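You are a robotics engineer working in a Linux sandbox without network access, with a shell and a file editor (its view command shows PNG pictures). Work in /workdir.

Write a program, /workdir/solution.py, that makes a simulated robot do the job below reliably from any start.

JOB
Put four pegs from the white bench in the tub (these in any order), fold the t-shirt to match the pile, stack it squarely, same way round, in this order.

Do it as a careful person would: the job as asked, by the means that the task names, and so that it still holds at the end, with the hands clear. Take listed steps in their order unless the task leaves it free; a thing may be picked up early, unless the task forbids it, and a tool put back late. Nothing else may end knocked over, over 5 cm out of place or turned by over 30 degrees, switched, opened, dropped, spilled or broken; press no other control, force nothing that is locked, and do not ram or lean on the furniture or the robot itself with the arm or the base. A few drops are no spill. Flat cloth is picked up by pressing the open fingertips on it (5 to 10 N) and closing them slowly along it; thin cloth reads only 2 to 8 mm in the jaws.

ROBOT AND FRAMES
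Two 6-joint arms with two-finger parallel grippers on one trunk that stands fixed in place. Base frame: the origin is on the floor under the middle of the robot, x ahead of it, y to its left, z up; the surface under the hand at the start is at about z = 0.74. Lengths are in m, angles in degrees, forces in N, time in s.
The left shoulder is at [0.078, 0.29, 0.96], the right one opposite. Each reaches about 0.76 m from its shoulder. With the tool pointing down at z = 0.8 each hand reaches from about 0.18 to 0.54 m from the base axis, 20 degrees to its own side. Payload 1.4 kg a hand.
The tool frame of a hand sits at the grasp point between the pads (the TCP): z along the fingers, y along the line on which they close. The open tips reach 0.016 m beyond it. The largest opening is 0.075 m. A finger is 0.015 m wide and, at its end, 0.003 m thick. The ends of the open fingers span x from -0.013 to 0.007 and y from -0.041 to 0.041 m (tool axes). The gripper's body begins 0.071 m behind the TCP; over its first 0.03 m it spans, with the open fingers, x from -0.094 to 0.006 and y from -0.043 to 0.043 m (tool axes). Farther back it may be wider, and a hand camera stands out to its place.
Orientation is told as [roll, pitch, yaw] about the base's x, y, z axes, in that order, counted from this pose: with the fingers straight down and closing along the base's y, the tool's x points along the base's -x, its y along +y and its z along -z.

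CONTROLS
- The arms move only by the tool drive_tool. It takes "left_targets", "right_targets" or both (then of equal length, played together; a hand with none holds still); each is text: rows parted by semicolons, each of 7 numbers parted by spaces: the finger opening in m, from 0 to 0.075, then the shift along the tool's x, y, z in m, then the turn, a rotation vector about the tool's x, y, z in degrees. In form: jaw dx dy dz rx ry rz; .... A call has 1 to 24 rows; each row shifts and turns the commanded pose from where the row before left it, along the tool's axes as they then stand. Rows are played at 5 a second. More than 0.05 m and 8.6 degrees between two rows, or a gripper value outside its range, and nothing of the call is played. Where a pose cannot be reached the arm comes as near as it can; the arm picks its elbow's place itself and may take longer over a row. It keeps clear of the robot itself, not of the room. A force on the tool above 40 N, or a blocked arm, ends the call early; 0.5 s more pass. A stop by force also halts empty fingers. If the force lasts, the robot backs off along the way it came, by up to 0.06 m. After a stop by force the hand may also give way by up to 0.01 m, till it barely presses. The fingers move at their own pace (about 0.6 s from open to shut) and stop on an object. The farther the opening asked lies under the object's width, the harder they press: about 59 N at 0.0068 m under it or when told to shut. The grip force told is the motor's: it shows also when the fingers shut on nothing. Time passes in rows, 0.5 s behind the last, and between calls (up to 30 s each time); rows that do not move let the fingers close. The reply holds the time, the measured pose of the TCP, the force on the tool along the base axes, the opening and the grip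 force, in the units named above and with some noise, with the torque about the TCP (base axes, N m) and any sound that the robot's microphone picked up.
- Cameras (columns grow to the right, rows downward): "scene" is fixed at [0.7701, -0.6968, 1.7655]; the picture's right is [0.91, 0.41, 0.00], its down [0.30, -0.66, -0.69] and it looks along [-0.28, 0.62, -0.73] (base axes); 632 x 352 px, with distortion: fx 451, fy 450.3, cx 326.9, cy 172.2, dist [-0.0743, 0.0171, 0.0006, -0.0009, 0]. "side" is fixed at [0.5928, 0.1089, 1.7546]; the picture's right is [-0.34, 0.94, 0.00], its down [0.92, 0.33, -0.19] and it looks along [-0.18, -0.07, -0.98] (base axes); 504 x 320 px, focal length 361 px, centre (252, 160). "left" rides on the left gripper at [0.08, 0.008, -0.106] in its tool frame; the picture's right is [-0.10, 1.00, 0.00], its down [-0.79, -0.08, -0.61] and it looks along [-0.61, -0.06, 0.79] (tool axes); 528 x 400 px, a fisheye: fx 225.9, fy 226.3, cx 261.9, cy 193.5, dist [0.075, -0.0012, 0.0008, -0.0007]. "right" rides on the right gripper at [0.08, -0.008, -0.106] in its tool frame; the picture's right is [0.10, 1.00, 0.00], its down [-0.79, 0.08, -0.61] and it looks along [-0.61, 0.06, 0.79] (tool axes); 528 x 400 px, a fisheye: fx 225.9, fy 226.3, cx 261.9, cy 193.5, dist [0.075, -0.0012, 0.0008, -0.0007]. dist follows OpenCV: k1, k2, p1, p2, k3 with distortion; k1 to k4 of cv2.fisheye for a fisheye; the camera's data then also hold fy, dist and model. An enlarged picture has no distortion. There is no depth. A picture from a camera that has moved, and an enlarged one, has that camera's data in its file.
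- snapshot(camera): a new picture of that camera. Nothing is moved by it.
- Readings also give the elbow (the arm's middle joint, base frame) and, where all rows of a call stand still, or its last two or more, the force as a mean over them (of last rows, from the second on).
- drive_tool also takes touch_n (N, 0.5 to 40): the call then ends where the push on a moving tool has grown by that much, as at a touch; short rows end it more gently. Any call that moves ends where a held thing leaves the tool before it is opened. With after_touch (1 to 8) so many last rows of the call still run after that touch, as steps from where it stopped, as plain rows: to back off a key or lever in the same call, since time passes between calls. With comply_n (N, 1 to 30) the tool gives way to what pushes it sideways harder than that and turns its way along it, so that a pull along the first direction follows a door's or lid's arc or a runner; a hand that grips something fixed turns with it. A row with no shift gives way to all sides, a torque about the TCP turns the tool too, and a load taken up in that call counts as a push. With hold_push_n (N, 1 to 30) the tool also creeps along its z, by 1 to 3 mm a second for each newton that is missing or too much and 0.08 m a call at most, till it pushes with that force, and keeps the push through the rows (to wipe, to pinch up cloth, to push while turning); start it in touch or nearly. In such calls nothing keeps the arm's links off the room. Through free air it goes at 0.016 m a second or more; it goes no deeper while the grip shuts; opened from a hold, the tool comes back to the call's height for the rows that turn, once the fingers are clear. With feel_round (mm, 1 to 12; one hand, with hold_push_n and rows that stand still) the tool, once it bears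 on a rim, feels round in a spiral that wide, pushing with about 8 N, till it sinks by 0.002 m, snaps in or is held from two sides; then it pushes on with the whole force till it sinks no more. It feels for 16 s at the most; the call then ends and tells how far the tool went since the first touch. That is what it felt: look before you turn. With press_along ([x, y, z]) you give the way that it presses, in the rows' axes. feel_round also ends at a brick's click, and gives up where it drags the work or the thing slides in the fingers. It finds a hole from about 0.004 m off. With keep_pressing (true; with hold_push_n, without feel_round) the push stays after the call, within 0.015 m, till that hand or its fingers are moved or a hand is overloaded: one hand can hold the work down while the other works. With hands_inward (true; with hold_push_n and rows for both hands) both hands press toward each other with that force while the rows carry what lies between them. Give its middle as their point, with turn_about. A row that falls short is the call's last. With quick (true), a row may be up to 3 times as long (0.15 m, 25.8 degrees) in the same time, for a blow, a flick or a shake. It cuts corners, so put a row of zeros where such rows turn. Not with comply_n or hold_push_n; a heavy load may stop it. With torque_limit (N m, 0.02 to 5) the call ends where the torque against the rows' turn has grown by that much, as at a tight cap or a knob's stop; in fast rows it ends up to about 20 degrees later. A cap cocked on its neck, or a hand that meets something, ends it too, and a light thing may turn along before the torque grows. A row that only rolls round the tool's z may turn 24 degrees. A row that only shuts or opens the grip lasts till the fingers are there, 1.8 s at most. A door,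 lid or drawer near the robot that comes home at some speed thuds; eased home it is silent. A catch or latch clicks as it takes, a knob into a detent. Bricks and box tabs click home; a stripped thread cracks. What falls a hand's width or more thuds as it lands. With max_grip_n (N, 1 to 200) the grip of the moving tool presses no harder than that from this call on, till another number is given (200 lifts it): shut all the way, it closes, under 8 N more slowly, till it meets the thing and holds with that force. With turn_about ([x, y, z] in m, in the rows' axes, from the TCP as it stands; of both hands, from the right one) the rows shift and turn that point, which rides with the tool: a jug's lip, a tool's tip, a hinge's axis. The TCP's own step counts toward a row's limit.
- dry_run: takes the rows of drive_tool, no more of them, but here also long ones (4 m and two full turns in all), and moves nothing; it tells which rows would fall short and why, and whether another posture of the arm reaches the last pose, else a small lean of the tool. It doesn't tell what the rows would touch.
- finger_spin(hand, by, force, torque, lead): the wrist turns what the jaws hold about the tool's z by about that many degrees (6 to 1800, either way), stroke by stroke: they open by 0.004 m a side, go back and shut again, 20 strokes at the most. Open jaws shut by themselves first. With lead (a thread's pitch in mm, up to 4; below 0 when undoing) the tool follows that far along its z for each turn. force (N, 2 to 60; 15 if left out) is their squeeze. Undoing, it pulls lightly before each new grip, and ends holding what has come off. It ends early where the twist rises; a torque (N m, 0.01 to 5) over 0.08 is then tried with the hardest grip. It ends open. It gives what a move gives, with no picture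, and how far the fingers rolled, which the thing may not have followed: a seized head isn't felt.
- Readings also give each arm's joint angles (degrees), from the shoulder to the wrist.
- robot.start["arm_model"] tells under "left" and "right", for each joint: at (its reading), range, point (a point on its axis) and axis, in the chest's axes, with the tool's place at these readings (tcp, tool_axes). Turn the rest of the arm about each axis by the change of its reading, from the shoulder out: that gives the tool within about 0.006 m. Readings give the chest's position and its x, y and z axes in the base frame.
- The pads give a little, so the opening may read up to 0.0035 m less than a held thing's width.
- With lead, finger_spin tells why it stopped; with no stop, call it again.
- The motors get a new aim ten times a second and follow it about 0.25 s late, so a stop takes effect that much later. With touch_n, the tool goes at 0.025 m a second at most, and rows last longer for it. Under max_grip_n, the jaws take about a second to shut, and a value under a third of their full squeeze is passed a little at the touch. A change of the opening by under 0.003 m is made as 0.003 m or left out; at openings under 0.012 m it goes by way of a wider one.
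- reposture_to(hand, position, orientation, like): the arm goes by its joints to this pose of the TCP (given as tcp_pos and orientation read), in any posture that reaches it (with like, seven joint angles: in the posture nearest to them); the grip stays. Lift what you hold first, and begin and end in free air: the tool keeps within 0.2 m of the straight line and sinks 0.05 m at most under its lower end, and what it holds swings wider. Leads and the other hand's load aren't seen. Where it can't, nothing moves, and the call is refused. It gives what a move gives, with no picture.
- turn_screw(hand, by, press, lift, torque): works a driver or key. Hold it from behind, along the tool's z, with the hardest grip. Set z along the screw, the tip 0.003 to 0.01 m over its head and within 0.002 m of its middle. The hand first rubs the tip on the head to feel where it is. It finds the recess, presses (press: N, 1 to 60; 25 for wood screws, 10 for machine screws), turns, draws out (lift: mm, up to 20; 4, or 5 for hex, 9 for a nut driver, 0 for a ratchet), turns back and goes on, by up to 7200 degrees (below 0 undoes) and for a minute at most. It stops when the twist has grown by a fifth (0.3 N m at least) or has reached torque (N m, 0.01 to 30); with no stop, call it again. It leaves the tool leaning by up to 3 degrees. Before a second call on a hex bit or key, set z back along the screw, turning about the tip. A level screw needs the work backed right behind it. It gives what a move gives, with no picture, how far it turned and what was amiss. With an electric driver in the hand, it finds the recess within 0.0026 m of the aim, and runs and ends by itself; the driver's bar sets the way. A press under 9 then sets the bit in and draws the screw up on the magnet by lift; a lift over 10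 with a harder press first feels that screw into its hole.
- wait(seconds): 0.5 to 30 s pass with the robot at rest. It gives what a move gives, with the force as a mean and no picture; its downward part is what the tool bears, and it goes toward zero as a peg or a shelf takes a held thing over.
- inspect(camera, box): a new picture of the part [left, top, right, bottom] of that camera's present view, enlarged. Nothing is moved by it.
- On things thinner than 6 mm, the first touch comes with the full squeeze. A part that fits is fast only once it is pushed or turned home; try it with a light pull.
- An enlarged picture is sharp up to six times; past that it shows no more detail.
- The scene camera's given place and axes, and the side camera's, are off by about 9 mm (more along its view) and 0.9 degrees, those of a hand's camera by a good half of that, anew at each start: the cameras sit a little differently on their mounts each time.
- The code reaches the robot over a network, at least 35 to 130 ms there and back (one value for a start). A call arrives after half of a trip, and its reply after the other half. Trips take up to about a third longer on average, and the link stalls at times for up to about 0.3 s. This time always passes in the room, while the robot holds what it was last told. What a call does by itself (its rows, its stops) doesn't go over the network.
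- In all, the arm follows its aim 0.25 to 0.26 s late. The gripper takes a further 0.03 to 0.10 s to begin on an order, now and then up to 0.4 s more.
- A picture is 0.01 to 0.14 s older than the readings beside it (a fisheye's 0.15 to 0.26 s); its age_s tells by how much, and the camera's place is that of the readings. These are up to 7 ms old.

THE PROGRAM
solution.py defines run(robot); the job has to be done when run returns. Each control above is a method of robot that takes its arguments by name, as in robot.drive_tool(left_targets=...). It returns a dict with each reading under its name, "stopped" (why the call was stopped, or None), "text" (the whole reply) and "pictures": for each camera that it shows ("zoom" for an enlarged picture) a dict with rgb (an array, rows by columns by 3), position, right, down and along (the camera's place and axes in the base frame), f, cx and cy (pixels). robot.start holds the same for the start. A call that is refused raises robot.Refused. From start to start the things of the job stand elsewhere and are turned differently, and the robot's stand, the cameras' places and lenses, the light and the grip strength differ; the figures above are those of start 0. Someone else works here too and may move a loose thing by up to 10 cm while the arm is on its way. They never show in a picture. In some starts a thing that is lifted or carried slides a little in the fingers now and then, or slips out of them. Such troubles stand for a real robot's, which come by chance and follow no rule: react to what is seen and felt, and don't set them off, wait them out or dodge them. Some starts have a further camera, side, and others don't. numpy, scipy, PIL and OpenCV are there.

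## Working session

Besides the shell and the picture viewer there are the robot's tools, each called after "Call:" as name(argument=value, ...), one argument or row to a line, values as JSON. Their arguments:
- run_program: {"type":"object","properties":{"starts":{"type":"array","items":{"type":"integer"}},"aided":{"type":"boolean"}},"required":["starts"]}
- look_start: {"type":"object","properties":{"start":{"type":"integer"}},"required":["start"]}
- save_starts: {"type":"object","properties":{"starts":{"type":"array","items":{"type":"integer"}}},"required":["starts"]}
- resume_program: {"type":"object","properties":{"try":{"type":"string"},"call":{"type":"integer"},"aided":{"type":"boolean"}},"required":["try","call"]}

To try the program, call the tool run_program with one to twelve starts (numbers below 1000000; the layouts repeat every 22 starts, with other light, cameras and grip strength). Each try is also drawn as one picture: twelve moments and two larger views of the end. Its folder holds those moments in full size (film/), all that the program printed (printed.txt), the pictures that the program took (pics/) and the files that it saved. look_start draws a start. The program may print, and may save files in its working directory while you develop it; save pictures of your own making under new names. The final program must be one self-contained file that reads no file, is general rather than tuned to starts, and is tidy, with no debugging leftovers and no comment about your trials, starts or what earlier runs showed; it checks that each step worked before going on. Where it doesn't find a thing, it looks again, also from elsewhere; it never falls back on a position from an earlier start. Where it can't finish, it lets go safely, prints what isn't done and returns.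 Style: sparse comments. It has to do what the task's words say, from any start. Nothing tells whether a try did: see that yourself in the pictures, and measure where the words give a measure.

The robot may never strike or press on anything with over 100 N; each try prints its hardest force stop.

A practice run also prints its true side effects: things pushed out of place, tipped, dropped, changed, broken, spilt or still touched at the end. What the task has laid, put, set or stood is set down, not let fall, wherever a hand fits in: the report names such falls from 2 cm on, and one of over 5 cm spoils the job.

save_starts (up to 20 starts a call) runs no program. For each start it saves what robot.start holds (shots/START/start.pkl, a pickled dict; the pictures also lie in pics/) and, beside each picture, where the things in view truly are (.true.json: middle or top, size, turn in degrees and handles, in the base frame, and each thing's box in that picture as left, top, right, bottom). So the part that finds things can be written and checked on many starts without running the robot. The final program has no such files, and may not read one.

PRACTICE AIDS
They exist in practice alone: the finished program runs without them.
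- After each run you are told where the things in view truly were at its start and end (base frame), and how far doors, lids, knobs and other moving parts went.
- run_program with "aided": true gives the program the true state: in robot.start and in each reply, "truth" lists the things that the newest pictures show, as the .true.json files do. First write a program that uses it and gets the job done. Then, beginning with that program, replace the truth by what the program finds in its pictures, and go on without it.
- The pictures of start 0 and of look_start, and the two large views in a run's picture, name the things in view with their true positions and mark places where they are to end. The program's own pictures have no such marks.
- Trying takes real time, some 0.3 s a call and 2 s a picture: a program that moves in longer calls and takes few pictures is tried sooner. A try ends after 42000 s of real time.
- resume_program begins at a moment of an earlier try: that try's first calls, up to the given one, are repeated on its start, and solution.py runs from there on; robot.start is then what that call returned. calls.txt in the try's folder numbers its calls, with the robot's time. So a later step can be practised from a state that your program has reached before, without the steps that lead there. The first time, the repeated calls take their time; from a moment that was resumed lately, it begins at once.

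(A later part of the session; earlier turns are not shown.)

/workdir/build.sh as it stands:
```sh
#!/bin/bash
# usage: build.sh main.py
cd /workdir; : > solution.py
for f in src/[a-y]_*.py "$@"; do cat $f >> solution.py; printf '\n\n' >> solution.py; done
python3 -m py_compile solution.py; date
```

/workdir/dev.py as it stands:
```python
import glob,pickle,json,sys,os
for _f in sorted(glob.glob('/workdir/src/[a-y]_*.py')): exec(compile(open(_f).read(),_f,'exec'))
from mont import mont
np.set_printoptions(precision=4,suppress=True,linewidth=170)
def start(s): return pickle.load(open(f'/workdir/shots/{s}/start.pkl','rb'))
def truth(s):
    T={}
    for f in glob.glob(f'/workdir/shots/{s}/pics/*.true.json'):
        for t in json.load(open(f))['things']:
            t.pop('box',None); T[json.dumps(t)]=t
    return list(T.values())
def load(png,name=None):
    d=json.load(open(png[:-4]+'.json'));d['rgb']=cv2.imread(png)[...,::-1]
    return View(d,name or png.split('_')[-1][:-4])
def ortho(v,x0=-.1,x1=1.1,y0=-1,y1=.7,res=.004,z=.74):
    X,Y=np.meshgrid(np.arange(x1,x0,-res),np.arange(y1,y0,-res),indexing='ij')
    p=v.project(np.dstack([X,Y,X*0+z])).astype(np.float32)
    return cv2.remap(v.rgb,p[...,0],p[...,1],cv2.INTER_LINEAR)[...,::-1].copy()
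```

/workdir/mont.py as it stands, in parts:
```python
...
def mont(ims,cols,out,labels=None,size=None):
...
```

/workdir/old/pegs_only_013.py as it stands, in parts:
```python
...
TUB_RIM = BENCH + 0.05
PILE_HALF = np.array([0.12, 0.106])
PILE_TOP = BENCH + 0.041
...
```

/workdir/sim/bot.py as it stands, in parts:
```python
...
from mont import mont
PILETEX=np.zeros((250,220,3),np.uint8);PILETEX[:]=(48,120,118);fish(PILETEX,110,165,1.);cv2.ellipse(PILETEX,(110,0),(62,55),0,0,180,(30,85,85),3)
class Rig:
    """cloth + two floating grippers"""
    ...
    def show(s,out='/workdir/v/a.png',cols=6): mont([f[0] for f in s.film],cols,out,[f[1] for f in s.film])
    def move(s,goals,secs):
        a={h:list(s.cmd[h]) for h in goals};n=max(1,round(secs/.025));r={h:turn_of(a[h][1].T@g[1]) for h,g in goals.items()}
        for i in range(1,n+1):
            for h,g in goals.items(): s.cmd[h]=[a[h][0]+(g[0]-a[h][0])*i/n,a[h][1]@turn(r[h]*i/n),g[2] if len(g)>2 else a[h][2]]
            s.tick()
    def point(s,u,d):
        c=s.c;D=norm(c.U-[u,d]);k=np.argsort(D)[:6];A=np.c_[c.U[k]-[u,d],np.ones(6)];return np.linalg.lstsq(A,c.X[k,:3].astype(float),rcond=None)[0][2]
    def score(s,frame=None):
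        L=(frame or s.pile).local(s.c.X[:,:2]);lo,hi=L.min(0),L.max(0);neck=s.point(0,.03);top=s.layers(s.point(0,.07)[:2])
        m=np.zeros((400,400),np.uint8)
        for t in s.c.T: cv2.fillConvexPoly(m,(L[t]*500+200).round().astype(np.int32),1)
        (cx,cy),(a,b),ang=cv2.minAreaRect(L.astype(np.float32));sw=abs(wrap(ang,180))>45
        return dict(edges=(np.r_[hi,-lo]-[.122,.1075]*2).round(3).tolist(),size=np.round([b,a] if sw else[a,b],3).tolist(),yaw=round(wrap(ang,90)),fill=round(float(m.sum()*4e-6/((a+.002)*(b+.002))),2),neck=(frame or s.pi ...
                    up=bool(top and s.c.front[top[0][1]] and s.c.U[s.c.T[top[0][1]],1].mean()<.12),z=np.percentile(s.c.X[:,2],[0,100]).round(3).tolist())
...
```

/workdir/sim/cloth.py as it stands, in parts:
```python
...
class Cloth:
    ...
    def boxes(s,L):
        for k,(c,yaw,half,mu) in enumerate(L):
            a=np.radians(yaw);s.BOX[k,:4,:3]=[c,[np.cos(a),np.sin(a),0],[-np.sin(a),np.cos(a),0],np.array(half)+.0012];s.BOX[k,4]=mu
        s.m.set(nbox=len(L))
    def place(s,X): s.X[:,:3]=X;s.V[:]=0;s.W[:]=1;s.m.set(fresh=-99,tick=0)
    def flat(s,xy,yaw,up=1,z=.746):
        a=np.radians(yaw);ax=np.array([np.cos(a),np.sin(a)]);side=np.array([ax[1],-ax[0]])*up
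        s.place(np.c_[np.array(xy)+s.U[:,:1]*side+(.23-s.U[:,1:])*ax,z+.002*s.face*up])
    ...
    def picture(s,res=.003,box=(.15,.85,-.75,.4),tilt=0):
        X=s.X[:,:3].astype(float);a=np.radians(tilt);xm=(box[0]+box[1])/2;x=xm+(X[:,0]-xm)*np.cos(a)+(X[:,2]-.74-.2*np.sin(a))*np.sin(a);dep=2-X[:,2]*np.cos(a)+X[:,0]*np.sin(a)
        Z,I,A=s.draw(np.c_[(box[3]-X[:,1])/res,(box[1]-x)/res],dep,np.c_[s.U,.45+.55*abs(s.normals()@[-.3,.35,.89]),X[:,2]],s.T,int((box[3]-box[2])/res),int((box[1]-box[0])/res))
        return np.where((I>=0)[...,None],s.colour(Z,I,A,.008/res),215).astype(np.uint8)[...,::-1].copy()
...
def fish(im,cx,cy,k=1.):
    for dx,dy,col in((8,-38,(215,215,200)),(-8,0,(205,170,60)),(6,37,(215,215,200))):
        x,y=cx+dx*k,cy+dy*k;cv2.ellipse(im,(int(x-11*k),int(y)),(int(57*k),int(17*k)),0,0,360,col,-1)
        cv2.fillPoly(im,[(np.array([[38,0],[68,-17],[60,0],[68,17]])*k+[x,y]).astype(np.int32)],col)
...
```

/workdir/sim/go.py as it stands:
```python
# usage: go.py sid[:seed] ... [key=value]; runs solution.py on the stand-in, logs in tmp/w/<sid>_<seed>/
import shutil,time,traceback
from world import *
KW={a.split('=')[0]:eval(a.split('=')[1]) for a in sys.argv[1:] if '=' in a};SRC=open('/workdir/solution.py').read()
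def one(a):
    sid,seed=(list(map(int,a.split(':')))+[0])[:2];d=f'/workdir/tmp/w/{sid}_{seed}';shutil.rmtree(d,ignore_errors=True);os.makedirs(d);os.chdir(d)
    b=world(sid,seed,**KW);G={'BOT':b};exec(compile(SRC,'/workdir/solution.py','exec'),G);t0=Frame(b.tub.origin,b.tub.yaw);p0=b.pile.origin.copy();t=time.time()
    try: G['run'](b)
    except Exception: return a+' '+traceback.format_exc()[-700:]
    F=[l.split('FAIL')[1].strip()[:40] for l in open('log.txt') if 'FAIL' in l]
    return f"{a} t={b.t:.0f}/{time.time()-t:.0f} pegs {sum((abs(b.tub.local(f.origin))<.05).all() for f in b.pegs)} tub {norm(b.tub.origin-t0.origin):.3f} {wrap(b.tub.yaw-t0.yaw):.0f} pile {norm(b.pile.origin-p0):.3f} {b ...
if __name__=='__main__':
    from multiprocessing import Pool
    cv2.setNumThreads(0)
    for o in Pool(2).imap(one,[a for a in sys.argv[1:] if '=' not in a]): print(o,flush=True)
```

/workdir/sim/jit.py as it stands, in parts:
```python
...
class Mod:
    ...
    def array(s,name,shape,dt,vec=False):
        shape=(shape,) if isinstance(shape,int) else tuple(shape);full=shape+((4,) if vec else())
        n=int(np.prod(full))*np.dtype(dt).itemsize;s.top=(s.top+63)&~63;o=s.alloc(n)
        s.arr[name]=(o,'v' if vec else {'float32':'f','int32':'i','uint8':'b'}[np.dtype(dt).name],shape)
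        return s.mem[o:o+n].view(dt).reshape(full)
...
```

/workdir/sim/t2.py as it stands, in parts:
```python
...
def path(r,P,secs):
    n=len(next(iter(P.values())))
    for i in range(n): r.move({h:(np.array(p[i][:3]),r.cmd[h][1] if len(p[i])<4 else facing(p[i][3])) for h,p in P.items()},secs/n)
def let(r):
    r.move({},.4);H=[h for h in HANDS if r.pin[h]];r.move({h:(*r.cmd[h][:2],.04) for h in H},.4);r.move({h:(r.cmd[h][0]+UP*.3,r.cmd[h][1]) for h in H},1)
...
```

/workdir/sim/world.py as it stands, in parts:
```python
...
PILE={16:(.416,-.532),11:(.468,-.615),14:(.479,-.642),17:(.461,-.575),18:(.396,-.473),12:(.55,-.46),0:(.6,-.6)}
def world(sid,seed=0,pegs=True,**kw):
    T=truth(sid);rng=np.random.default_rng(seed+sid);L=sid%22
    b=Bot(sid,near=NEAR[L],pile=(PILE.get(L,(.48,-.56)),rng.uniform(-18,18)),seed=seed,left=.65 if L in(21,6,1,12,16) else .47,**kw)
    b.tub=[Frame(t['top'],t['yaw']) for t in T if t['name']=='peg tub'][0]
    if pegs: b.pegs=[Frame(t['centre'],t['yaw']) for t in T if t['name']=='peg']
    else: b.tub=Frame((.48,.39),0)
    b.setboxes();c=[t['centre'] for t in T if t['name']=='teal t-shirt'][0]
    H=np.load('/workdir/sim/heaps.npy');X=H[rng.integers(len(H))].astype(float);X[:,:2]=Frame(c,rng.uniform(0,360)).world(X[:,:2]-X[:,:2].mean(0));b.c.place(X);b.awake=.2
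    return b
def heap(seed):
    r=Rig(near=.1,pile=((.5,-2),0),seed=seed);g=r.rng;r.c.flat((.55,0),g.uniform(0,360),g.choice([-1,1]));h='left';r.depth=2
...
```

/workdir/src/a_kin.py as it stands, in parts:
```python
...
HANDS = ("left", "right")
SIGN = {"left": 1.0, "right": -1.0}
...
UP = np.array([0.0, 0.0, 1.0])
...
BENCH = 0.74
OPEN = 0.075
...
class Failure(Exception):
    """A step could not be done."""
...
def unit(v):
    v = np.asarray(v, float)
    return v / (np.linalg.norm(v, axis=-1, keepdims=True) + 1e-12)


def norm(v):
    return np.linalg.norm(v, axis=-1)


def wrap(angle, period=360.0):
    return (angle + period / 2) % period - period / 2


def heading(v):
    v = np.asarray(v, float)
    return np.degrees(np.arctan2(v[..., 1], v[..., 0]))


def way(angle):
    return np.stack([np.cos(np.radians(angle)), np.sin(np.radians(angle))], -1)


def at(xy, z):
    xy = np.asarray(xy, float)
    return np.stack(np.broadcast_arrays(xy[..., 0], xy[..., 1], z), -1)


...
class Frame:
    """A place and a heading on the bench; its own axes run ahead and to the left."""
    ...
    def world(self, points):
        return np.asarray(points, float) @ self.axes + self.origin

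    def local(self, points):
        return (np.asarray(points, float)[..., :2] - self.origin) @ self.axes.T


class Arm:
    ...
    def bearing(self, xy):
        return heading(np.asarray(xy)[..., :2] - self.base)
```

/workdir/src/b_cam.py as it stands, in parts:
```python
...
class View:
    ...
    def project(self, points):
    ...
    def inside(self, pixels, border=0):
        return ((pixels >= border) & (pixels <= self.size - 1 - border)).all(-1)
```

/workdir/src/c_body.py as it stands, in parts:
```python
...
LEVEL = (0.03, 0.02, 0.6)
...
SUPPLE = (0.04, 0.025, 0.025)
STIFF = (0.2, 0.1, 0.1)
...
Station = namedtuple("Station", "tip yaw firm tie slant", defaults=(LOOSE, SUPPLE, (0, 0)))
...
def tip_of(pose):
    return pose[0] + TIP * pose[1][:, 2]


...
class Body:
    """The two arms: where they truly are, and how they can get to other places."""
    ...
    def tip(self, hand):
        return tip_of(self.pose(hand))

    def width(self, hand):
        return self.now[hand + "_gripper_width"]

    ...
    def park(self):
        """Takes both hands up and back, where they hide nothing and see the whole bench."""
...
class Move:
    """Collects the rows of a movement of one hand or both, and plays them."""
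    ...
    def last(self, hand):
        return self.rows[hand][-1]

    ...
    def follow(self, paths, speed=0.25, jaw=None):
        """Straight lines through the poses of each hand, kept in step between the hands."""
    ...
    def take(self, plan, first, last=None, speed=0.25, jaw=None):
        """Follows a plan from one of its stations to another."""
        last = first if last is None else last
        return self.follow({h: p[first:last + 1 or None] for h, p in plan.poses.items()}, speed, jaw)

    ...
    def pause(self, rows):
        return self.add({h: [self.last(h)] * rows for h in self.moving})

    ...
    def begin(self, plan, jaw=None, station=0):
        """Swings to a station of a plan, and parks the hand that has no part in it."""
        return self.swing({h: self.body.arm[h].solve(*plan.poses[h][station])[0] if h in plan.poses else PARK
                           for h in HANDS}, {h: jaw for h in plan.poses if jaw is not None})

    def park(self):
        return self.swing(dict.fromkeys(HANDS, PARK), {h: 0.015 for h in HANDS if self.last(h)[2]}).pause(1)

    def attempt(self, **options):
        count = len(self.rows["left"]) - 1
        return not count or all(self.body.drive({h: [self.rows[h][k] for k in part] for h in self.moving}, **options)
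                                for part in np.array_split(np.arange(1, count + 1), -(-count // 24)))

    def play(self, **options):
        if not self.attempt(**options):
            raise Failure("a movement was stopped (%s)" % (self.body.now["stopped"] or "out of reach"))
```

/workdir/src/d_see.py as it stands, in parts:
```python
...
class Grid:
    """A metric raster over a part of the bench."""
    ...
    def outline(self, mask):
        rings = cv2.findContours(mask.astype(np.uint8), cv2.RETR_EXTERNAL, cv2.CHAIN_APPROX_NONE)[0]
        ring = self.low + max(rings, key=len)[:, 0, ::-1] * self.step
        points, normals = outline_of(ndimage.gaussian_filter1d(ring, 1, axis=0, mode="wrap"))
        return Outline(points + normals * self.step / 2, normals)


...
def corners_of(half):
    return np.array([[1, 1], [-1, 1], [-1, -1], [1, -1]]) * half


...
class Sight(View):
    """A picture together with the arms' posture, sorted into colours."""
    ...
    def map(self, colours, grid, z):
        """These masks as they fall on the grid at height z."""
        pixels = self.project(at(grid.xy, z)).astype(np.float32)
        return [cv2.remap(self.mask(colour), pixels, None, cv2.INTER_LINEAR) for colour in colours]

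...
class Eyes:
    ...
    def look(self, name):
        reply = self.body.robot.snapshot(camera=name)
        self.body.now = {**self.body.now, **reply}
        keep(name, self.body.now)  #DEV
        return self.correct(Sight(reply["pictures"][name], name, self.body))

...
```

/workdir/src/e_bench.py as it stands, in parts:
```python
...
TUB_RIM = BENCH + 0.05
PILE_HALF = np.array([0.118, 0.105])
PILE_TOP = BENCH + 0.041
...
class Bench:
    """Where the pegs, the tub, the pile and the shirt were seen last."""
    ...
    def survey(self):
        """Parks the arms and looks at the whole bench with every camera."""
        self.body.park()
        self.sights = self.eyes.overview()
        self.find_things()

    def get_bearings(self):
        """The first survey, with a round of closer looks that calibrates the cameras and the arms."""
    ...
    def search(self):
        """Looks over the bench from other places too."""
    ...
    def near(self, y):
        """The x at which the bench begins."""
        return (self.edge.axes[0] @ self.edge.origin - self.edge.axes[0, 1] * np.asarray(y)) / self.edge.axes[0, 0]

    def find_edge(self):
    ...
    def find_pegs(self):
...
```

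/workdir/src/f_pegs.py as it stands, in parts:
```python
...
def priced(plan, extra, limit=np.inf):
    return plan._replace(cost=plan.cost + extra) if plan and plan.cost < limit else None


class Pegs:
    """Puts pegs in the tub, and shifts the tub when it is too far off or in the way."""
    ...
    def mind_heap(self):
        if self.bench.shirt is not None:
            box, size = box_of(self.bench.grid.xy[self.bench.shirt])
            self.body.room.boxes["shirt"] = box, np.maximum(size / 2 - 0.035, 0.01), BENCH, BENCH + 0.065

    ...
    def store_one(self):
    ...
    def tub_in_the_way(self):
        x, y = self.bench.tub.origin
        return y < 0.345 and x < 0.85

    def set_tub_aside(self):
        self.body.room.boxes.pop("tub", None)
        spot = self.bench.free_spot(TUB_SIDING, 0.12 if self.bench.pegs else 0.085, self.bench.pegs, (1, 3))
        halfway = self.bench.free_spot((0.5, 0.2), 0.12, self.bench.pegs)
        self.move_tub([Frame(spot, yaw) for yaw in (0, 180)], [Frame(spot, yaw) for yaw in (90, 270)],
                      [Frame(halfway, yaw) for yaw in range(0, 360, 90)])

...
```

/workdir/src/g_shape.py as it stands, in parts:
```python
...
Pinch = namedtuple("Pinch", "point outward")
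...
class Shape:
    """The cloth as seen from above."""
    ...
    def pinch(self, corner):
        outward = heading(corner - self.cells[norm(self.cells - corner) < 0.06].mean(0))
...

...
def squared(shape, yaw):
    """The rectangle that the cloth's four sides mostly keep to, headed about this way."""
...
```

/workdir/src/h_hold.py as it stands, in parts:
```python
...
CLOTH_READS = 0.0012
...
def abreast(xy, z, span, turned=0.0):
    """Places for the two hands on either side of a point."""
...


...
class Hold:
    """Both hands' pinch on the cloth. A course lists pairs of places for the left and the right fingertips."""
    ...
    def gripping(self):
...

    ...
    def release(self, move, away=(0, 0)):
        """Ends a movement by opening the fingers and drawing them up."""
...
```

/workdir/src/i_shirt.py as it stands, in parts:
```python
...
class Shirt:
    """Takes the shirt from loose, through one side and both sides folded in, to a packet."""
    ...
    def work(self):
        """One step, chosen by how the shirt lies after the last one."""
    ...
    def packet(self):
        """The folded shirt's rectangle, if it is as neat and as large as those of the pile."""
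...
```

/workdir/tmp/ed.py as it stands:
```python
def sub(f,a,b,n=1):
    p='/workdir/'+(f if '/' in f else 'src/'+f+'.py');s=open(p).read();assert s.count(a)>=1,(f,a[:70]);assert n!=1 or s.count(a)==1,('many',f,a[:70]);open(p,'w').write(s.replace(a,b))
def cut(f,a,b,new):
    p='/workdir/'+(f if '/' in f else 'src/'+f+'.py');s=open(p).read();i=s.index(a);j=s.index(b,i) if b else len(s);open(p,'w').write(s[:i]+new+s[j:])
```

```bash
cd /workdir; export OPENBLAS_NUM_THREADS=1; cat > src/j_stack.py <<'E'
# ---------------------------------------------------------------- stacking

PACKET_THICKNESS = 0.025
# A pushed pile follows the fingers best when a point this far ahead of its middle runs straight ahead.
PUSH_PIVOT = 0.07


class Stack:
    """Draws the pile within reach of both hands, lays the packet on it, and pushes it back to its place."""

    def __init__(self, bench):
        self.bench, self.body = bench, bench.body
        self.home = None
        self.laid = False

    def berth(self, packet):
        home = self.home or self.bench.pile
        extent = abs(corners_of(PILE_HALF) @ self.bench.pile.axes).max(0)
        y = packet.frame.world(corners_of(packet.half))[:, 1].min() - 0.035 - extent[1]
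        x = home.origin[0] + (y - home.origin[1]) * home.axes[1, 0] / home.axes[1, 1]
        return np.array([max(np.clip(x, 0.36, 0.43), self.bench.near(y) + extent[0]), y])

    def draw_pile(self, goal):
        """Slides the bare pile with the fingertips pressed on its middle."""
        pile = self.bench.pile
        self.home = self.home or pile
        self.body.room.boxes.pop("pile", None)
        steps = [(0, 0.07), (0, 0.012), (0, -0.016), (0.5, -0.016), (1, -0.016), (1, 0.07)]
        shift = goal - pile.origin + 0.01 * unit(goal - pile.origin)
        plan = self.body.plan({"right": [Station(at(pile.origin + share * shift, PILE_TOP + up), 0, LEVEL, STIFF)
                                         for share, up in steps]}, OPEN)
        if not plan:
            raise Failure("the pile cannot be reached")
        draw([pile.origin, goal], "draw", self.bench)  #DEV
        Move(self.body).begin(plan, OPEN).take(plan, 1, speed=0.2).take(plan, 2, speed=0.045).take(plan, 3, 4, speed=0.15) \
            .pause(1).take(plan, 5, speed=0.2).park().play()

    def carrying(self, packet):
        """The hold on the packet's shoulders that turns it face up on the way to the pile."""
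        frame, pile = packet.frame, self.bench.pile
        grip = packet.half - [0.027, 0.025]
        pinches = [Pinch(frame.world(grip * [1, side]), frame.yaw + 45 * side) for side in (-1, 1)]
        span, turned = 2 * grip[1] + 0.008, wrap(frame.yaw - 180)
        course = [abreast(frame.world([grip[0] - back, 0]), BENCH + up, span, turned) for back, up in ((0.01, 0.08), (0.09, 0.19))]
        course.append(abreast((frame.origin + pile.world([-0.1, 0])) / 2, PILE_TOP + 0.27, span, (turned + pile.yaw) / 2))
        course += [abreast(pile.world([grip[0] - back, 0]), PILE_TOP + up, span, pile.yaw)
                   for back, up in ((0.22, 0.255), (0.215, 0.215), (0.145, 0.145), (0.065, 0.075), (0, 0.022))]
        return Hold(self.body, pinches, course, jaw=0.05)

    def lay_packet(self, packet):
        hold = self.carrying(packet)
        if not hold.plan:
            raise Failure("the hands cannot carry the folded shirt to the pile")
        draw(packet.frame.world(corners_of(packet.half)), "carry", self.bench)  #DEV
        hold.pinch()
        Move(self.body).take(hold.plan, 3, 6, speed=0.22).play()
        held("carry")  #DEV
        if not hold.gripping():
            raise Failure("the folded shirt slipped out")
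        self.laid, self.bench.pile_top = True, PILE_TOP + PACKET_THICKNESS
        hold.release(Move(self.body).take(hold.plan, 7, -1, speed=0.16), 0.012 * self.bench.pile.axes[0])

    def is_home(self, tolerance):
        corners = corners_of(PILE_HALF)
        return not self.home or abs(self.home.local(self.bench.pile.world(corners)) - corners).max() < tolerance

    def pushing(self, side):
        """A plan for pushing on one side of the pile with both fingertips, along a curve that ends at its place."""
        pile, home = (Frame(frame.origin, frame.yaw + 90 * side) for frame in (self.bench.pile, self.home))
        first, spin = pile.world([PUSH_PIVOT, 0]), wrap(home.yaw - pile.yaw)
        shift = home.world([PUSH_PIVOT, 0]) - first
        aside = wrap(heading(shift) - pile.yaw - spin / 2)
        drift, most = np.clip(aside, -8, 8), min(45, 150 * norm(shift))
        share = np.linspace(0, 1, 3 + int(norm(shift) / 0.06))
        yaws = pile.yaw + spin * share + np.clip((aside - drift) * np.pi / 2, -most, most) * np.sin(np.pi * share)
        track = np.vstack([[0, 0], np.cumsum(way((yaws[1:] + yaws[:-1]) / 2 + drift), 0)])
        track = first + track * (shift @ home.axes[0]) / (track[-1] @ home.axes[0])
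        steps = [(0, 0.04, 0.11), (0, 0.035, 0.012)] + [(k, 0.004, 0.012) for k in range(len(track))] + [(-1, 0.035, 0.02), (-1, 0.045, 0.11)]
        return self.body.plan({"right": [
            Station(at(track[k] - way(yaws[k]) * (PUSH_PIVOT + PILE_HALF[side % 2] + off), BENCH + up), yaws[k],
                    SUPPLE if up > 0.1 else (0.6, 0.08, 0.6), STIFF, 32 * way(yaws[k])) for k, off, up in steps]}, OPEN)

    def push_home(self):
        pile = self.bench.pile
        self.body.room.boxes.pop("pile", None)
        for side in np.argsort(-way(90 * np.arange(4)) @ pile.local(self.home.origin))[:2]:
            plan = self.pushing(side)
            log("push", side, plan and plan.cost, self.home.local(pile.origin), pile.yaw - self.home.yaw)  #DEV
            if priced(plan, 0, 60):
                draw(self.home.world(corners_of(PILE_HALF)))  #DEV
                draw([tip_of(pose)[:2] for pose in plan.poses["right"]], "push", self.bench)  #DEV
                return Move(self.body).begin(plan, OPEN).take(plan, 1, speed=0.17).take(plan, 2, speed=0.05) \
                    .take(plan, 3, -3, speed=0.1).pause(1).take(plan, -2, -1, speed=0.2).park().play()
        raise Failure("the pile cannot be pushed back to its place")
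E
cat > exp/devlib.py <<'E'
import time, traceback, pickle
np.set_printoptions(precision=3,suppress=True,linewidth=200)
_T0=time.time(); _S={'t':0,'n':0,'truth':None,'lines':[]}
def _f(x):
    if isinstance(x,(float,np.floating)): return round(float(x),4)
    if isinstance(x,(list,tuple)): return [_f(y) for y in x]
    return x
def log(*a):
    with open('log.txt','a') as f: print('[%d %.0fs %.0f]'%(_S['n'],_S['t'],time.time()-_T0),*map(_f,a),file=f)
class Spy:
    def __init__(s,r):
        s.r=r; s.start=dict(r.start); s.Refused=r.Refused; _S['truth']=r.start.get('truth'); _S['robot']=s
        _S['model']=s.start.get('arm_model')
    def __getattr__(s,k):
        def f(**kw):
            _S['n']+=1
            o=getattr(s.r,k)(**kw)
            _S['t']=o.get('time_s',_S['t'])
            if 'truth' in o and any(t['name']=='teal t-shirt' for t in o['truth']): _S['truth']=o['truth']
            for l in o['text'].split('\n'):
                if k in('drive_tool','wait','reposture_to') and not l.startswith(('left_','right_','chest','time_s')) and l and 'allow a turn' not in l and 'stops so far' not in l: log('  >',l[:150])
            return o
        return f
_REC=[]
def keep(name,now):
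    if len(_REC)<20 and 'BOT' not in globals():
        _REC.append((name,{k:v for k,v in now.items() if k not in('pictures','truth')},now['pictures'][name]))
        if len(_REC)==20: pickle.dump((dict(_REC[0][1],arm_model=_S['model']),_REC),open('rec.pkl','wb'))
def shirt():
    t=[t for t in _S['truth'] or [] if t['name']=='teal t-shirt']; return t[0] if t else None
def _dump(label,sights,**more):
    V=[dict({k:v for k,v in s.__dict__.items() if k not in('masks','colour')},clear=np.packbits(s.masks['clear']>0)) for s in sights]
    with open('steps.pkl','ab') as f: pickle.dump(dict(label=label,n=_S['n'],t=_S['t'],sights=V,lines=_S['lines'],truth=shirt(),**more),f)
    _S['lines']=[]
def draw(points,label=None,bench=None):
    _S['lines'].append(np.array(points))
    if label:
        _dump(label,bench.sights,pile=bench.pile and(bench.pile.origin,bench.pile.yaw),outline=None if bench.shirt is None else bench.grid.outline(bench.shirt).points)
        t=shirt()
        if t: log('truth',{k:v for k,v in t.items() if k not in('name','centre','corners','box')})
def held(tag):
    if 'BOT' in globals(): log(tag,[BOT.held(h) for h in HANDS])
    if tag!='pinch': _dump(tag,[_S['eyes'].look(c) for c in (['scene'] if tag=='hang' else ['scene','right'])])
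E
cat > exp/e8.py <<'E'
def let_go(b):
    high=[h for h in HANDS if b.tip(h)[2]>.82 and b.jaw[h]==0 and b.width(h)>CLOTH_READS]
    if high:
        p=b.plan({h:[Station([x,.03+SIGN[h]*.12,z],b.arm[h].bearing([x,0])) for x,z in((.6,1.15),(.4,.77))] for h in HANDS},.03)
        Move(b).begin(p).take(p,1,speed=.35).attempt()
    m=Move(b);low=[h for h in HANDS if b.tip(h)[2]<.86]
    if low: m.grip(low,.04).pause(2).follow({h:[(m.last(h)[0]+UP*.08-at(way(b.arm[h].bearing(b.tip(h))),0)*.015,m.last(h)[1])] for h in low},.2).attempt(max_grip_n=200)
def run(robot):
    robot=Spy(robot); b=Body(robot); B=Bench(b); P=Pegs(B); S=Shirt(B); K=Stack(B); _S['eyes']=B.eyes
    V.update(variant(robot)); log('variant',V)
    if 'BOT' in globals() and not BOT.pegs: B.survey();B.find_edge()
    else: B.get_bearings()
    if not B.pile: B.search()
    pickle.dump((_S['model'],B.eyes.errors,[b.arm[h].bias for h in HANDS],B.edge.origin,B.edge.yaw,B.pile.origin,B.pile.yaw),open('state.pkl','wb'))
    for k in range(9):
        try:
            if B.find_pegs(): P.store_one()
            elif P.tub_in_the_way(): P.mind_heap();P.set_tub_aside()
            else: break
        except Failure as e:
            log('FAIL',e); let_go(b)
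        B.survey()
    pushes=0
    for k in range(STEPS):
        if time.time()-_T0>LIMIT: break
        try:
            if K.laid:
                if K.is_home(.01) or pushes>2: break
                pushes+=1;K.push_home()
            elif S.stage=='packet':
                pk=S.packet() or squared(Shape(B.grid,B.shirt),90)
                if norm(B.pile.origin-K.berth(pk))>.04: K.draw_pile(K.berth(pk))
                else: K.lay_packet(pk)
            else: S.work()
        except Failure as e:
            log('FAIL',e); let_go(b)
        except Exception:
            log('FAIL',traceback.format_exc()); let_go(b); break
        B.survey()
    draw(B.pile.world(corners_of(PILE_HALF)),'end',B)
    log('END',k,S.stage,K.laid,BOT.score() if 'BOT' in globals() else '')
V={};STEPS=16;LIMIT=5000
def variant(robot): return {}
E
cat > show.py <<'E'
# usage: show.py dir... [res=] [cols=] [only=labels] [cam=]
exec(open('/workdir/dev.py').read())
def log(*a): pass
def steps(d):
    out=[]
    with open(d+'/steps.pkl','rb') as f:
        while True:
            try: s=pickle.load(f)
            except Exception: return out
            S=[]
            for v in s['sights']:
                o=Sight.__new__(Sight);o.__dict__.update(v);h,w=o.rgb.shape[:2];o.masks={'clear':np.unpackbits(v['clear'])[:h*w].reshape(h,w).astype(np.float32)}
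                patch=o.project(at(Grid((0.3,-0.65),(0.8,0.4),0.02).xy,BENCH));patch=o.rgb[tuple(patch[o.inside(patch)].astype(int).T[::-1])];patch=patch if len(patch)>20 else o.rgb[::8,::8].reshape(-1,3)
                o.white=np.median(patch[patch.min(1)>=np.percentile(patch.min(1),80)],0);o.colour=np.moveaxis(o.rgb/np.float32(np.maximum(o.white,1)),-1,0);S.append(o)
            s['sights']=S;out.append(s)
def top(s,box=(.17,.85,-.36,.38),res=.004,z=.75,cam=None,lines=True):
    X,Y=np.meshgrid(np.arange(box[1],box[0],-res),np.arange(box[3],box[2],-res),indexing='ij');im=np.zeros(X.shape+(3,),np.uint8)
    for v in s['sights'][::-1]:
        if cam and v.name!=cam: continue
        p=v.project(np.dstack([X,Y,X*0+z])).astype(np.float32);m=cv2.remap(v.masks['clear'],p,None,1)>(.5 if not cam else -1)
        im[m]=np.clip(cv2.remap(v.rgb,p,None,cv2.INTER_CUBIC)[m]/v.white*235,0,255)[:,::-1]
    px=lambda p:np.int32((np.array([box[1],box[3]])-np.array(p)[:,:2])[:,::-1]/res)
    if lines:
        for l in s['lines']: cv2.polylines(im,[px(l)],len(l)==4 or len(l)>30,(0,255,255) if len(l)==2 else(0,0,255))
        if s.get('pile'): cv2.polylines(im,[px(Frame(*s['pile']).world(corners_of(PILE_HALF)))],True,(255,0,0))
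    return im
if __name__=='__main__':
    K=dict(res=.004,cols=10,only=None,cam=None,box=(.17,.85,-.36,.38),z=.75,lines=True);K.update({a.split('=')[0]:eval(a.split('=')[1]) for a in sys.argv[1:] if '=' in a});ims=[];L=[]
    for d in [a for a in sys.argv[1:] if '=' not in a]:
        for s in steps(d):
            if 'pile' not in s or K['only'] and s['label'] not in K['only']: continue
            b=K['box']
            if s['label']=='push' or s['label']=='end' and s['outline'] is None: b=(b[0],b[1],s['pile'][0][1]-(b[3]-b[2])/2,s['pile'][0][1]+(b[3]-b[2])/2)
            ims.append(top(s,b,K['res'],K['z'],K['cam'],K['lines']));L.append(d.rstrip('/').split('/')[-1].split('start')[-1]+' '+s['label'])
    mont(ims,K['cols'],'/workdir/v/a.png',L)
E
cd tmp; python3 - <<'E'
from ed import *
sub('e_bench','PILE_HALF = np.array([0.12, 0.106])','PILE_HALF = np.array([0.118, 0.105])')
sub('sim/bot.py','fish(PILETEX,110,170,1.15)','fish(PILETEX,110,165,1.)')
E
cd ..; ./build.sh exp/devlib.py exp/e8.py; cd sim; time python3 go.py 11 17 pegs=False; cut -c1-200 ../tmp/w/11_0/log.txt | head -70
```

```text
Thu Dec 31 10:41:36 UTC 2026
11 t=47/23 pegs 0 tub 0.000 0 pile 0.000 [] 1 ['Traceback (most recent call last):']
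17 t=109/48 pegs 0 tub 0.000 0 pile 0.000 [] 1 ['Traceback (most recent call last):']
[0 0s 0] variant {}
[5 2s 1] seen [['tub', array([0.484, 0.391]), -180], ['pile', array([ 0.471, -0.613]), -13]] 0.8114
[5 2s 1] edge [0.15 0.  ] 0.0 350
[5 2s 2] pegs []
[5 2s 2] match 0.2985 [ 0.459 -0.15 ] -153.4285 0.0382
[5 2s 2] choice any [[0.2393, -0.1709], [0.4556, -0.2292]] 3.3444
[6 7s 3] pinched [[0.2195, -0.1764, 0.7432], [0.4749, -0.2377, 0.7444]] [0.0084, 0.0042] [8.3524, 8.3192]
[6 7s 3] pinch [array([0.158, 0.204]), array([-0.153,  0.082])]
[7 9s 5] hang [array([0.158, 0.204]), array([-0.153,  0.082])]
[8 10s 6] stretch 0.2241 0.224
[9 11s 6] stretch 0.2841 0.284
[10 11s 7] stretch 0.3441 0.3292
[11 12s 7] stretch 0.4041 0.3485
[17 20s 10] seen [['tub', array([0.483, 0.391]), -180], ['pile', array([ 0.471, -0.613]), -13]] 0.8102
[17 20s 11] match 0.6963 [0.325 0.045] -156.6549 0.1138
[17 20s 11] choice hem [[0.4403, 0.2529], [0.5739, -0.014]] 2.6018
[18 24s 12] pinched [[0.4555, 0.2586, 0.7431], [0.586, -0.0104, 0.7461]] [0.0042, 0.0042] [7.4851, 10.8506]
[18 24s 12] pinch [array([0.149, 0.435]), array([-0.15 ,  0.439])]
[19 26s 13] hang [array([0.149, 0.435]), array([-0.15 ,  0.439])]
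[20 27s 14] stretch 0.2985 0.2867
[21 27s 14] stretch 0.3585 0.3058
[27 35s 17] seen [['tub', array([0.483, 0.391]), -180], ['pile', array([ 0.471, -0.613]), -13]] 0.8095
[27 35s 17] match 1.2424 [0.495 0.017] -1.1836 0.1557
[27 35s 17] choice side [[0.6265, 0.2093], [0.2941, 0.166]] 3.8699
[28 39s 18] pinched [[0.6245, 0.2268, 0.7472], [0.2909, 0.183, 0.744]] [0.0084, 0.0042] [10.4449, 9.9589]
[28 39s 18] pinch [array([0.254, 0.127]), array([0.15 , 0.434])]
[29 41s 20] hang [array([0.254, 0.127]), array([0.15 , 0.434])]
[30 41s 20] FAIL Traceback (most recent call last):
  File "/workdir/solution.py", line 1685, in run
    else: S.work()
          ~~~~~~^^
  File "/workdir/solution.py", line 1363, in work
    self.spread(shape)
    ~~~~~~~~~~~^^^^^^^
  File "/workdir/solution.py", line 1422, in spread
    return self.lay_by_side(hold, span) if kind == "side" else self.lay_out(hold, self.stretch(hold, span), kind)
           ~~~~~~~~~~~~~~~~^^^^^^^^^^^^
  File "/workdir/solution.py", line 1449, in lay_by_side
    steps = [([0.66, 0.66], [1.28, 1.195]), ([0.53, 0.55], [1.1, 1.02]), (crease + [-0.045, -0.005], [0.94, 0.86]),
                                                                          ~~~~~~~^~~~~~~~~~~~~~~~~~
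TypeError: unsupported operand type(s) for +: 'float' and 'list'

[32 47s 23] END 2 loose False {'edges': [-0.083, 0.767, 0.175, -0.54], 'size': [0.311, 0.445], 'yaw': 7, 'fill': 0.0, 'neck': [-0.184, 0.837], 'up': False, 'z': [0.741, 0.783]}
real	0m49.376s
user	1m9.768s
sys	0m0.929s
```

```bash
cd /workdir/tmp; export OPENBLAS_NUM_THREADS=1; python3 - <<'E'
from ed import *
sub('i_shirt','(crease + [-0.045, -0.005], [0.94, 0.86])','([crease - 0.045, crease - 0.005], [0.94, 0.86])')
E
cd ..
./build.sh exp/devlib.py exp/e8.py; cd sim; time python3 go.py 11 17 12 14 pegs=False; tail -n +27 ../tmp/w/11_0/log.txt | cut -c1-200 | grep -v "seen\|stretch"| head -60; cd ..; python3 show.py tmp/w/{11,17,12,14}_0
```

```text
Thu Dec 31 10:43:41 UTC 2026
11 t=250/119 pegs 0 tub 0.000 0 pile 0.000 [] 0 []
17 t=249/109 pegs 0 tub 0.000 0 pile 0.000 [] 0 []
12 t=249/118 pegs 0 tub 0.000 0 pile 0.000 ["10 row 0/7 out of reach ['left limit [  45.    3.   63.   74.  119. -132.]']"] 1 ['a movement was stopped (out of reach)']
14 t=243/123 pegs 0 tub 0.000 0 pile 0.000 [] 0 []
[29 41s 21] hang [array([0.254, 0.127]), array([0.15 , 0.434])]
[36 51s 26] one side: no 0.844
[36 51s 26] match 0.8503 [0.342 0.016] 96.396 0.1039
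[36 51s 26] choice side [[0.5628, 0.1474], [0.5118, -0.1687]] 2.439
[37 55s 27] pinched [[0.5792, 0.1446, 0.7448], [0.5291, -0.1694, 0.7432]] [0.0042, 0.0042] [7.7333, 8.129]
[37 55s 27] pinch [array([-0.24 ,  0.126]), array([-0.153,  0.433])]
[38 57s 29] hang [array([-0.24 ,  0.126]), array([-0.153,  0.433])]
[45 66s 34] one side: no 0.8422
[45 66s 34] match 0.8422 [0.386 0.009] 86.8404 0.1168
[45 66s 34] choice side [[0.5806, 0.104], [0.5144, -0.2022]] 2.4428
[46 70s 35] pinched [[0.597, 0.099, 0.7458], [0.5305, -0.2045, 0.7433]] [0.0042, 0.0042] [9.5069, 6.5028]
[46 70s 35] pinch [array([0.222, 0.129]), array([0.154, 0.433])]
[47 73s 36] hang [array([0.222, 0.129]), array([0.154, 0.433])]
[54 82s 41] one side: no 0.8636
[54 82s 41] match 0.8874 [0.346 0.016] 93.9897 0.1098
[54 82s 41] choice side [[0.5716, 0.1394], [0.5094, -0.176]] 2.4362
[55 86s 42] pinched [[0.5877, 0.1358, 0.7451], [0.5271, -0.1765, 0.7432]] [0.0042, 0.0042] [7.85, 7.5515]
[55 86s 42] pinch [array([-0.239,  0.127]), array([-0.155,  0.433])]
[56 88s 44] hang [array([-0.239,  0.127]), array([-0.155,  0.433])]
[63 97s 49] one side: no 0.7942
[63 97s 49] match 0.8489 [0.366 0.005] 90.8231 0.1163
[63 97s 49] choice side [[0.5809, 0.1062], [0.5178, -0.1937]] 2.5164
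[64 101s 50] pinched [[0.5977, 0.1006, 0.7458], [0.5364, -0.1933, 0.7431]] [0.0063, 0.0042] [9.3579, 7.1057]
[64 101s 50] pinch [array([0.245, 0.138]), array([0.155, 0.43 ])]
[65 104s 51] hang [array([0.245, 0.138]), array([0.155, 0.43 ])]
[72 113s 56] one side: no 0.599
[72 113s 56] match 0.6069 [ 0.362 -0.02 ] 91.2244 0.104
[72 113s 56] choice hem [[0.3122, -0.1748], [0.5159, -0.1815]] 4.0956
[73 117s 58] pinched [[0.3143, -0.1927, 0.7448], [0.5202, -0.1926, 0.7451]] [0.0084, 0.0042] [9.8458, 9.9443]
[73 117s 58] pinch [array([0.117, 0.432]), array([-0.156,  0.435])]
[74 120s 59] hang [array([0.117, 0.432]), array([-0.156,  0.435])]
[82 129s 63] match 0.9434 [0.495 0.08 ] 0.8504 0.118
[82 129s 63] choice side [[0.6223, -0.1185], [0.2987, -0.0712]] None
[82 129s 63] choice any [[0.6712, 0.1657], [0.2987, -0.0712]] 3.7153
[83 133s 65] pinched [[0.6733, 0.1806, 0.7466], [0.2851, -0.0704, 0.7424]] [0.0084, 0.0042] [8.7801, 6.3172]
[83 133s 65] pinch [array([0.15 , 0.053]), array([-0.151,  0.431])]
[84 135s 66] hang [array([0.15 , 0.053]), array([-0.151,  0.431])]
[92 145s 71] match 0.4498 [0.356 0.044] 90.1682 0.0789
[92 145s 71] choice any [[0.3879, 0.1772], [0.2734, -0.1934]] 2.4589
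[93 149s 73] pinched [[0.3979, 0.1893, 0.7436], [0.2665, -0.2066, 0.7425]] [0.0042, 0.0084] [7.1724, 6.1605]
[93 149s 73] pinch [array([-0.063,  0.032]), array([-0.159,  0.428])]
[94 151s 74] hang [array([-0.063,  0.032]), array([-0.159,  0.428])]
[102 159s 78] match 0.655 [0.335 0.048] 99.7936 0.1249
[102 159s 78] choice hem [[0.4946, -0.1266], [0.2433, -0.1742]] None
[102 159s 78] choice hem [[0.5261, 0.188], [0.4946, -0.1266]] 1.9789
[103 163s 79] pinched [[0.5407, 0.1878, 0.7433], [0.5107, -0.1274, 0.7433]] [0.0042, 0.0042] [6.561, 6.5762]
[103 163s 79] pinch [array([0.224, 0.122]), array([0.139, 0.428])]
[104 165s 80] hang [array([0.224, 0.122]), array([0.139, 0.428])]
[112 174s 84] match 1.1623 [0.488 0.02 ] 74.8401 0.1557
[112 174s 84] choice side [[0.3044, 0.1749], [0.2907, -0.1358]] 3.0519
[113 178s 85] pinched [[0.2882, 0.1801, 0.7441], [0.2749, -0.1404, 0.7425]] [0.0042, 0.0042] [8.7417, 7.9345]
[113 178s 85] pinch [array([0.22 , 0.123]), array([0.149, 0.433])]
[114 181s 86] hang [array([0.22 , 0.123]), array([0.149, 0.433])]
[121 190s 91] one side: no 0.8511
[121 190s 91] match 0.8511 [0.357 0.016] 91.382 0.1068
[121 190s 91] choice side [[0.5844, 0.1264], [0.511, -0.1817]] 2.4951
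[122 194s 92] pinched [[0.6008, 0.1215, 0.7457], [0.5298, -0.182, 0.7431]] [0.0042, 0.0042] [9.2847, 8.3696]
[122 194s 92] pinch [array([-0.237,  0.129]), array([-0.155,  0.431])]
[123 197s 94] hang [array([-0.237,  0.129]), array([-0.155,  0.431])]
[130 206s 98] one side: no 0.6964
real	4m3.978s
user	7m25.375s
sys	0m1.387s
```

View /workdir/v/a.png

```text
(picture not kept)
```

```bash
cd /workdir/tmp; export OPENBLAS_NUM_THREADS=1; python3 - <<'E'
from ed import *
sub('sim/world.py','def world(sid,seed=0,pegs=True,**kw):','def world(sid,seed=0,pegs=True,flat=None,**kw):')
sub('sim/world.py','''b.c.place(X);b.awake=.2
''','''b.c.place(X);b.awake=.2
    if flat: b.c.flat(flat[:2],*flat[2:])
''')
E
cd ../sim; cat > t7.py <<'E'
from t2 import *
def prof(r,l):
    im=np.full((210,200,3),230,np.uint8)
    for (x,y,z),(u,d) in zip(r.c.X[:,:3],r.c.U): cv2.circle(im,(int((x-.2)/.003),int((1.35-z)/.003)),1,(200,0,0) if d<.22 else(0,0,200),-1)
    return im,l
def job(a):
    kw,steps=a
    r=Rig(near=.2,pile=((.55,-.6),0),**kw);r.c.flat((.5,0),90,-1);r.move({},.5);out=[]
    pinch(r,{'left':((.5-.262,.112),77),'right':((.5-.17,-.223),-45)})
    def go(x,z,T): path(r,{'left':[[x[0],.108,z[0]+.016]],'right':[[x[1],-.208,z[1]+.016]]},T)
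    go([.42,.42],[1.29,1.205],2);r.move({},.6);out.append((r.c.picture(.003,(.1,.73,-.3,.3),90),'hang'))
    for x,z,T in steps: go(x,z,T);out.append(prof(r,''))
    let(r);out.append((r.c.picture(.003,(.17,.8,-.3,.3)),'%.3f %.3f'%(r.point(-.08,.12)[0]-.08,r.point(-.08,.43)[0]-.08)));return out
c=.295;f=np.array([.135,.051])
E=[(c+.1*f,.752+f,.3),(c+.55*f,.755+.65*f,.4),(c+f-.008,.77+0*f,.4)]
A=[([.66,.66],[1.28,1.195],.6),([.53,.55],[1.1,1.02],.65),([c-.045,c-.005],[.94,.86],.95),([c-.045,c-.005],[.94,.86],.2)]+E
B=[([.7,.7],[1.28,1.195],.6),([.56,.57],[1.08,1.0],.8),([c-.0,c+.02],[.94,.86],1.2),([c-.02,c+.0],[.925,.845],.4)]+E
if __name__=='__main__':
    from multiprocessing import Pool
    R=sum(Pool(2).map(job,[({},A),({},B),(dict(c=.021),A),(dict(c=.021),B)]),[]);mont([x[0] for x in R],9,'/workdir/v/a.png',[x[1] for x in R])
E
python3 t7.py
```

```text
(no output)
```

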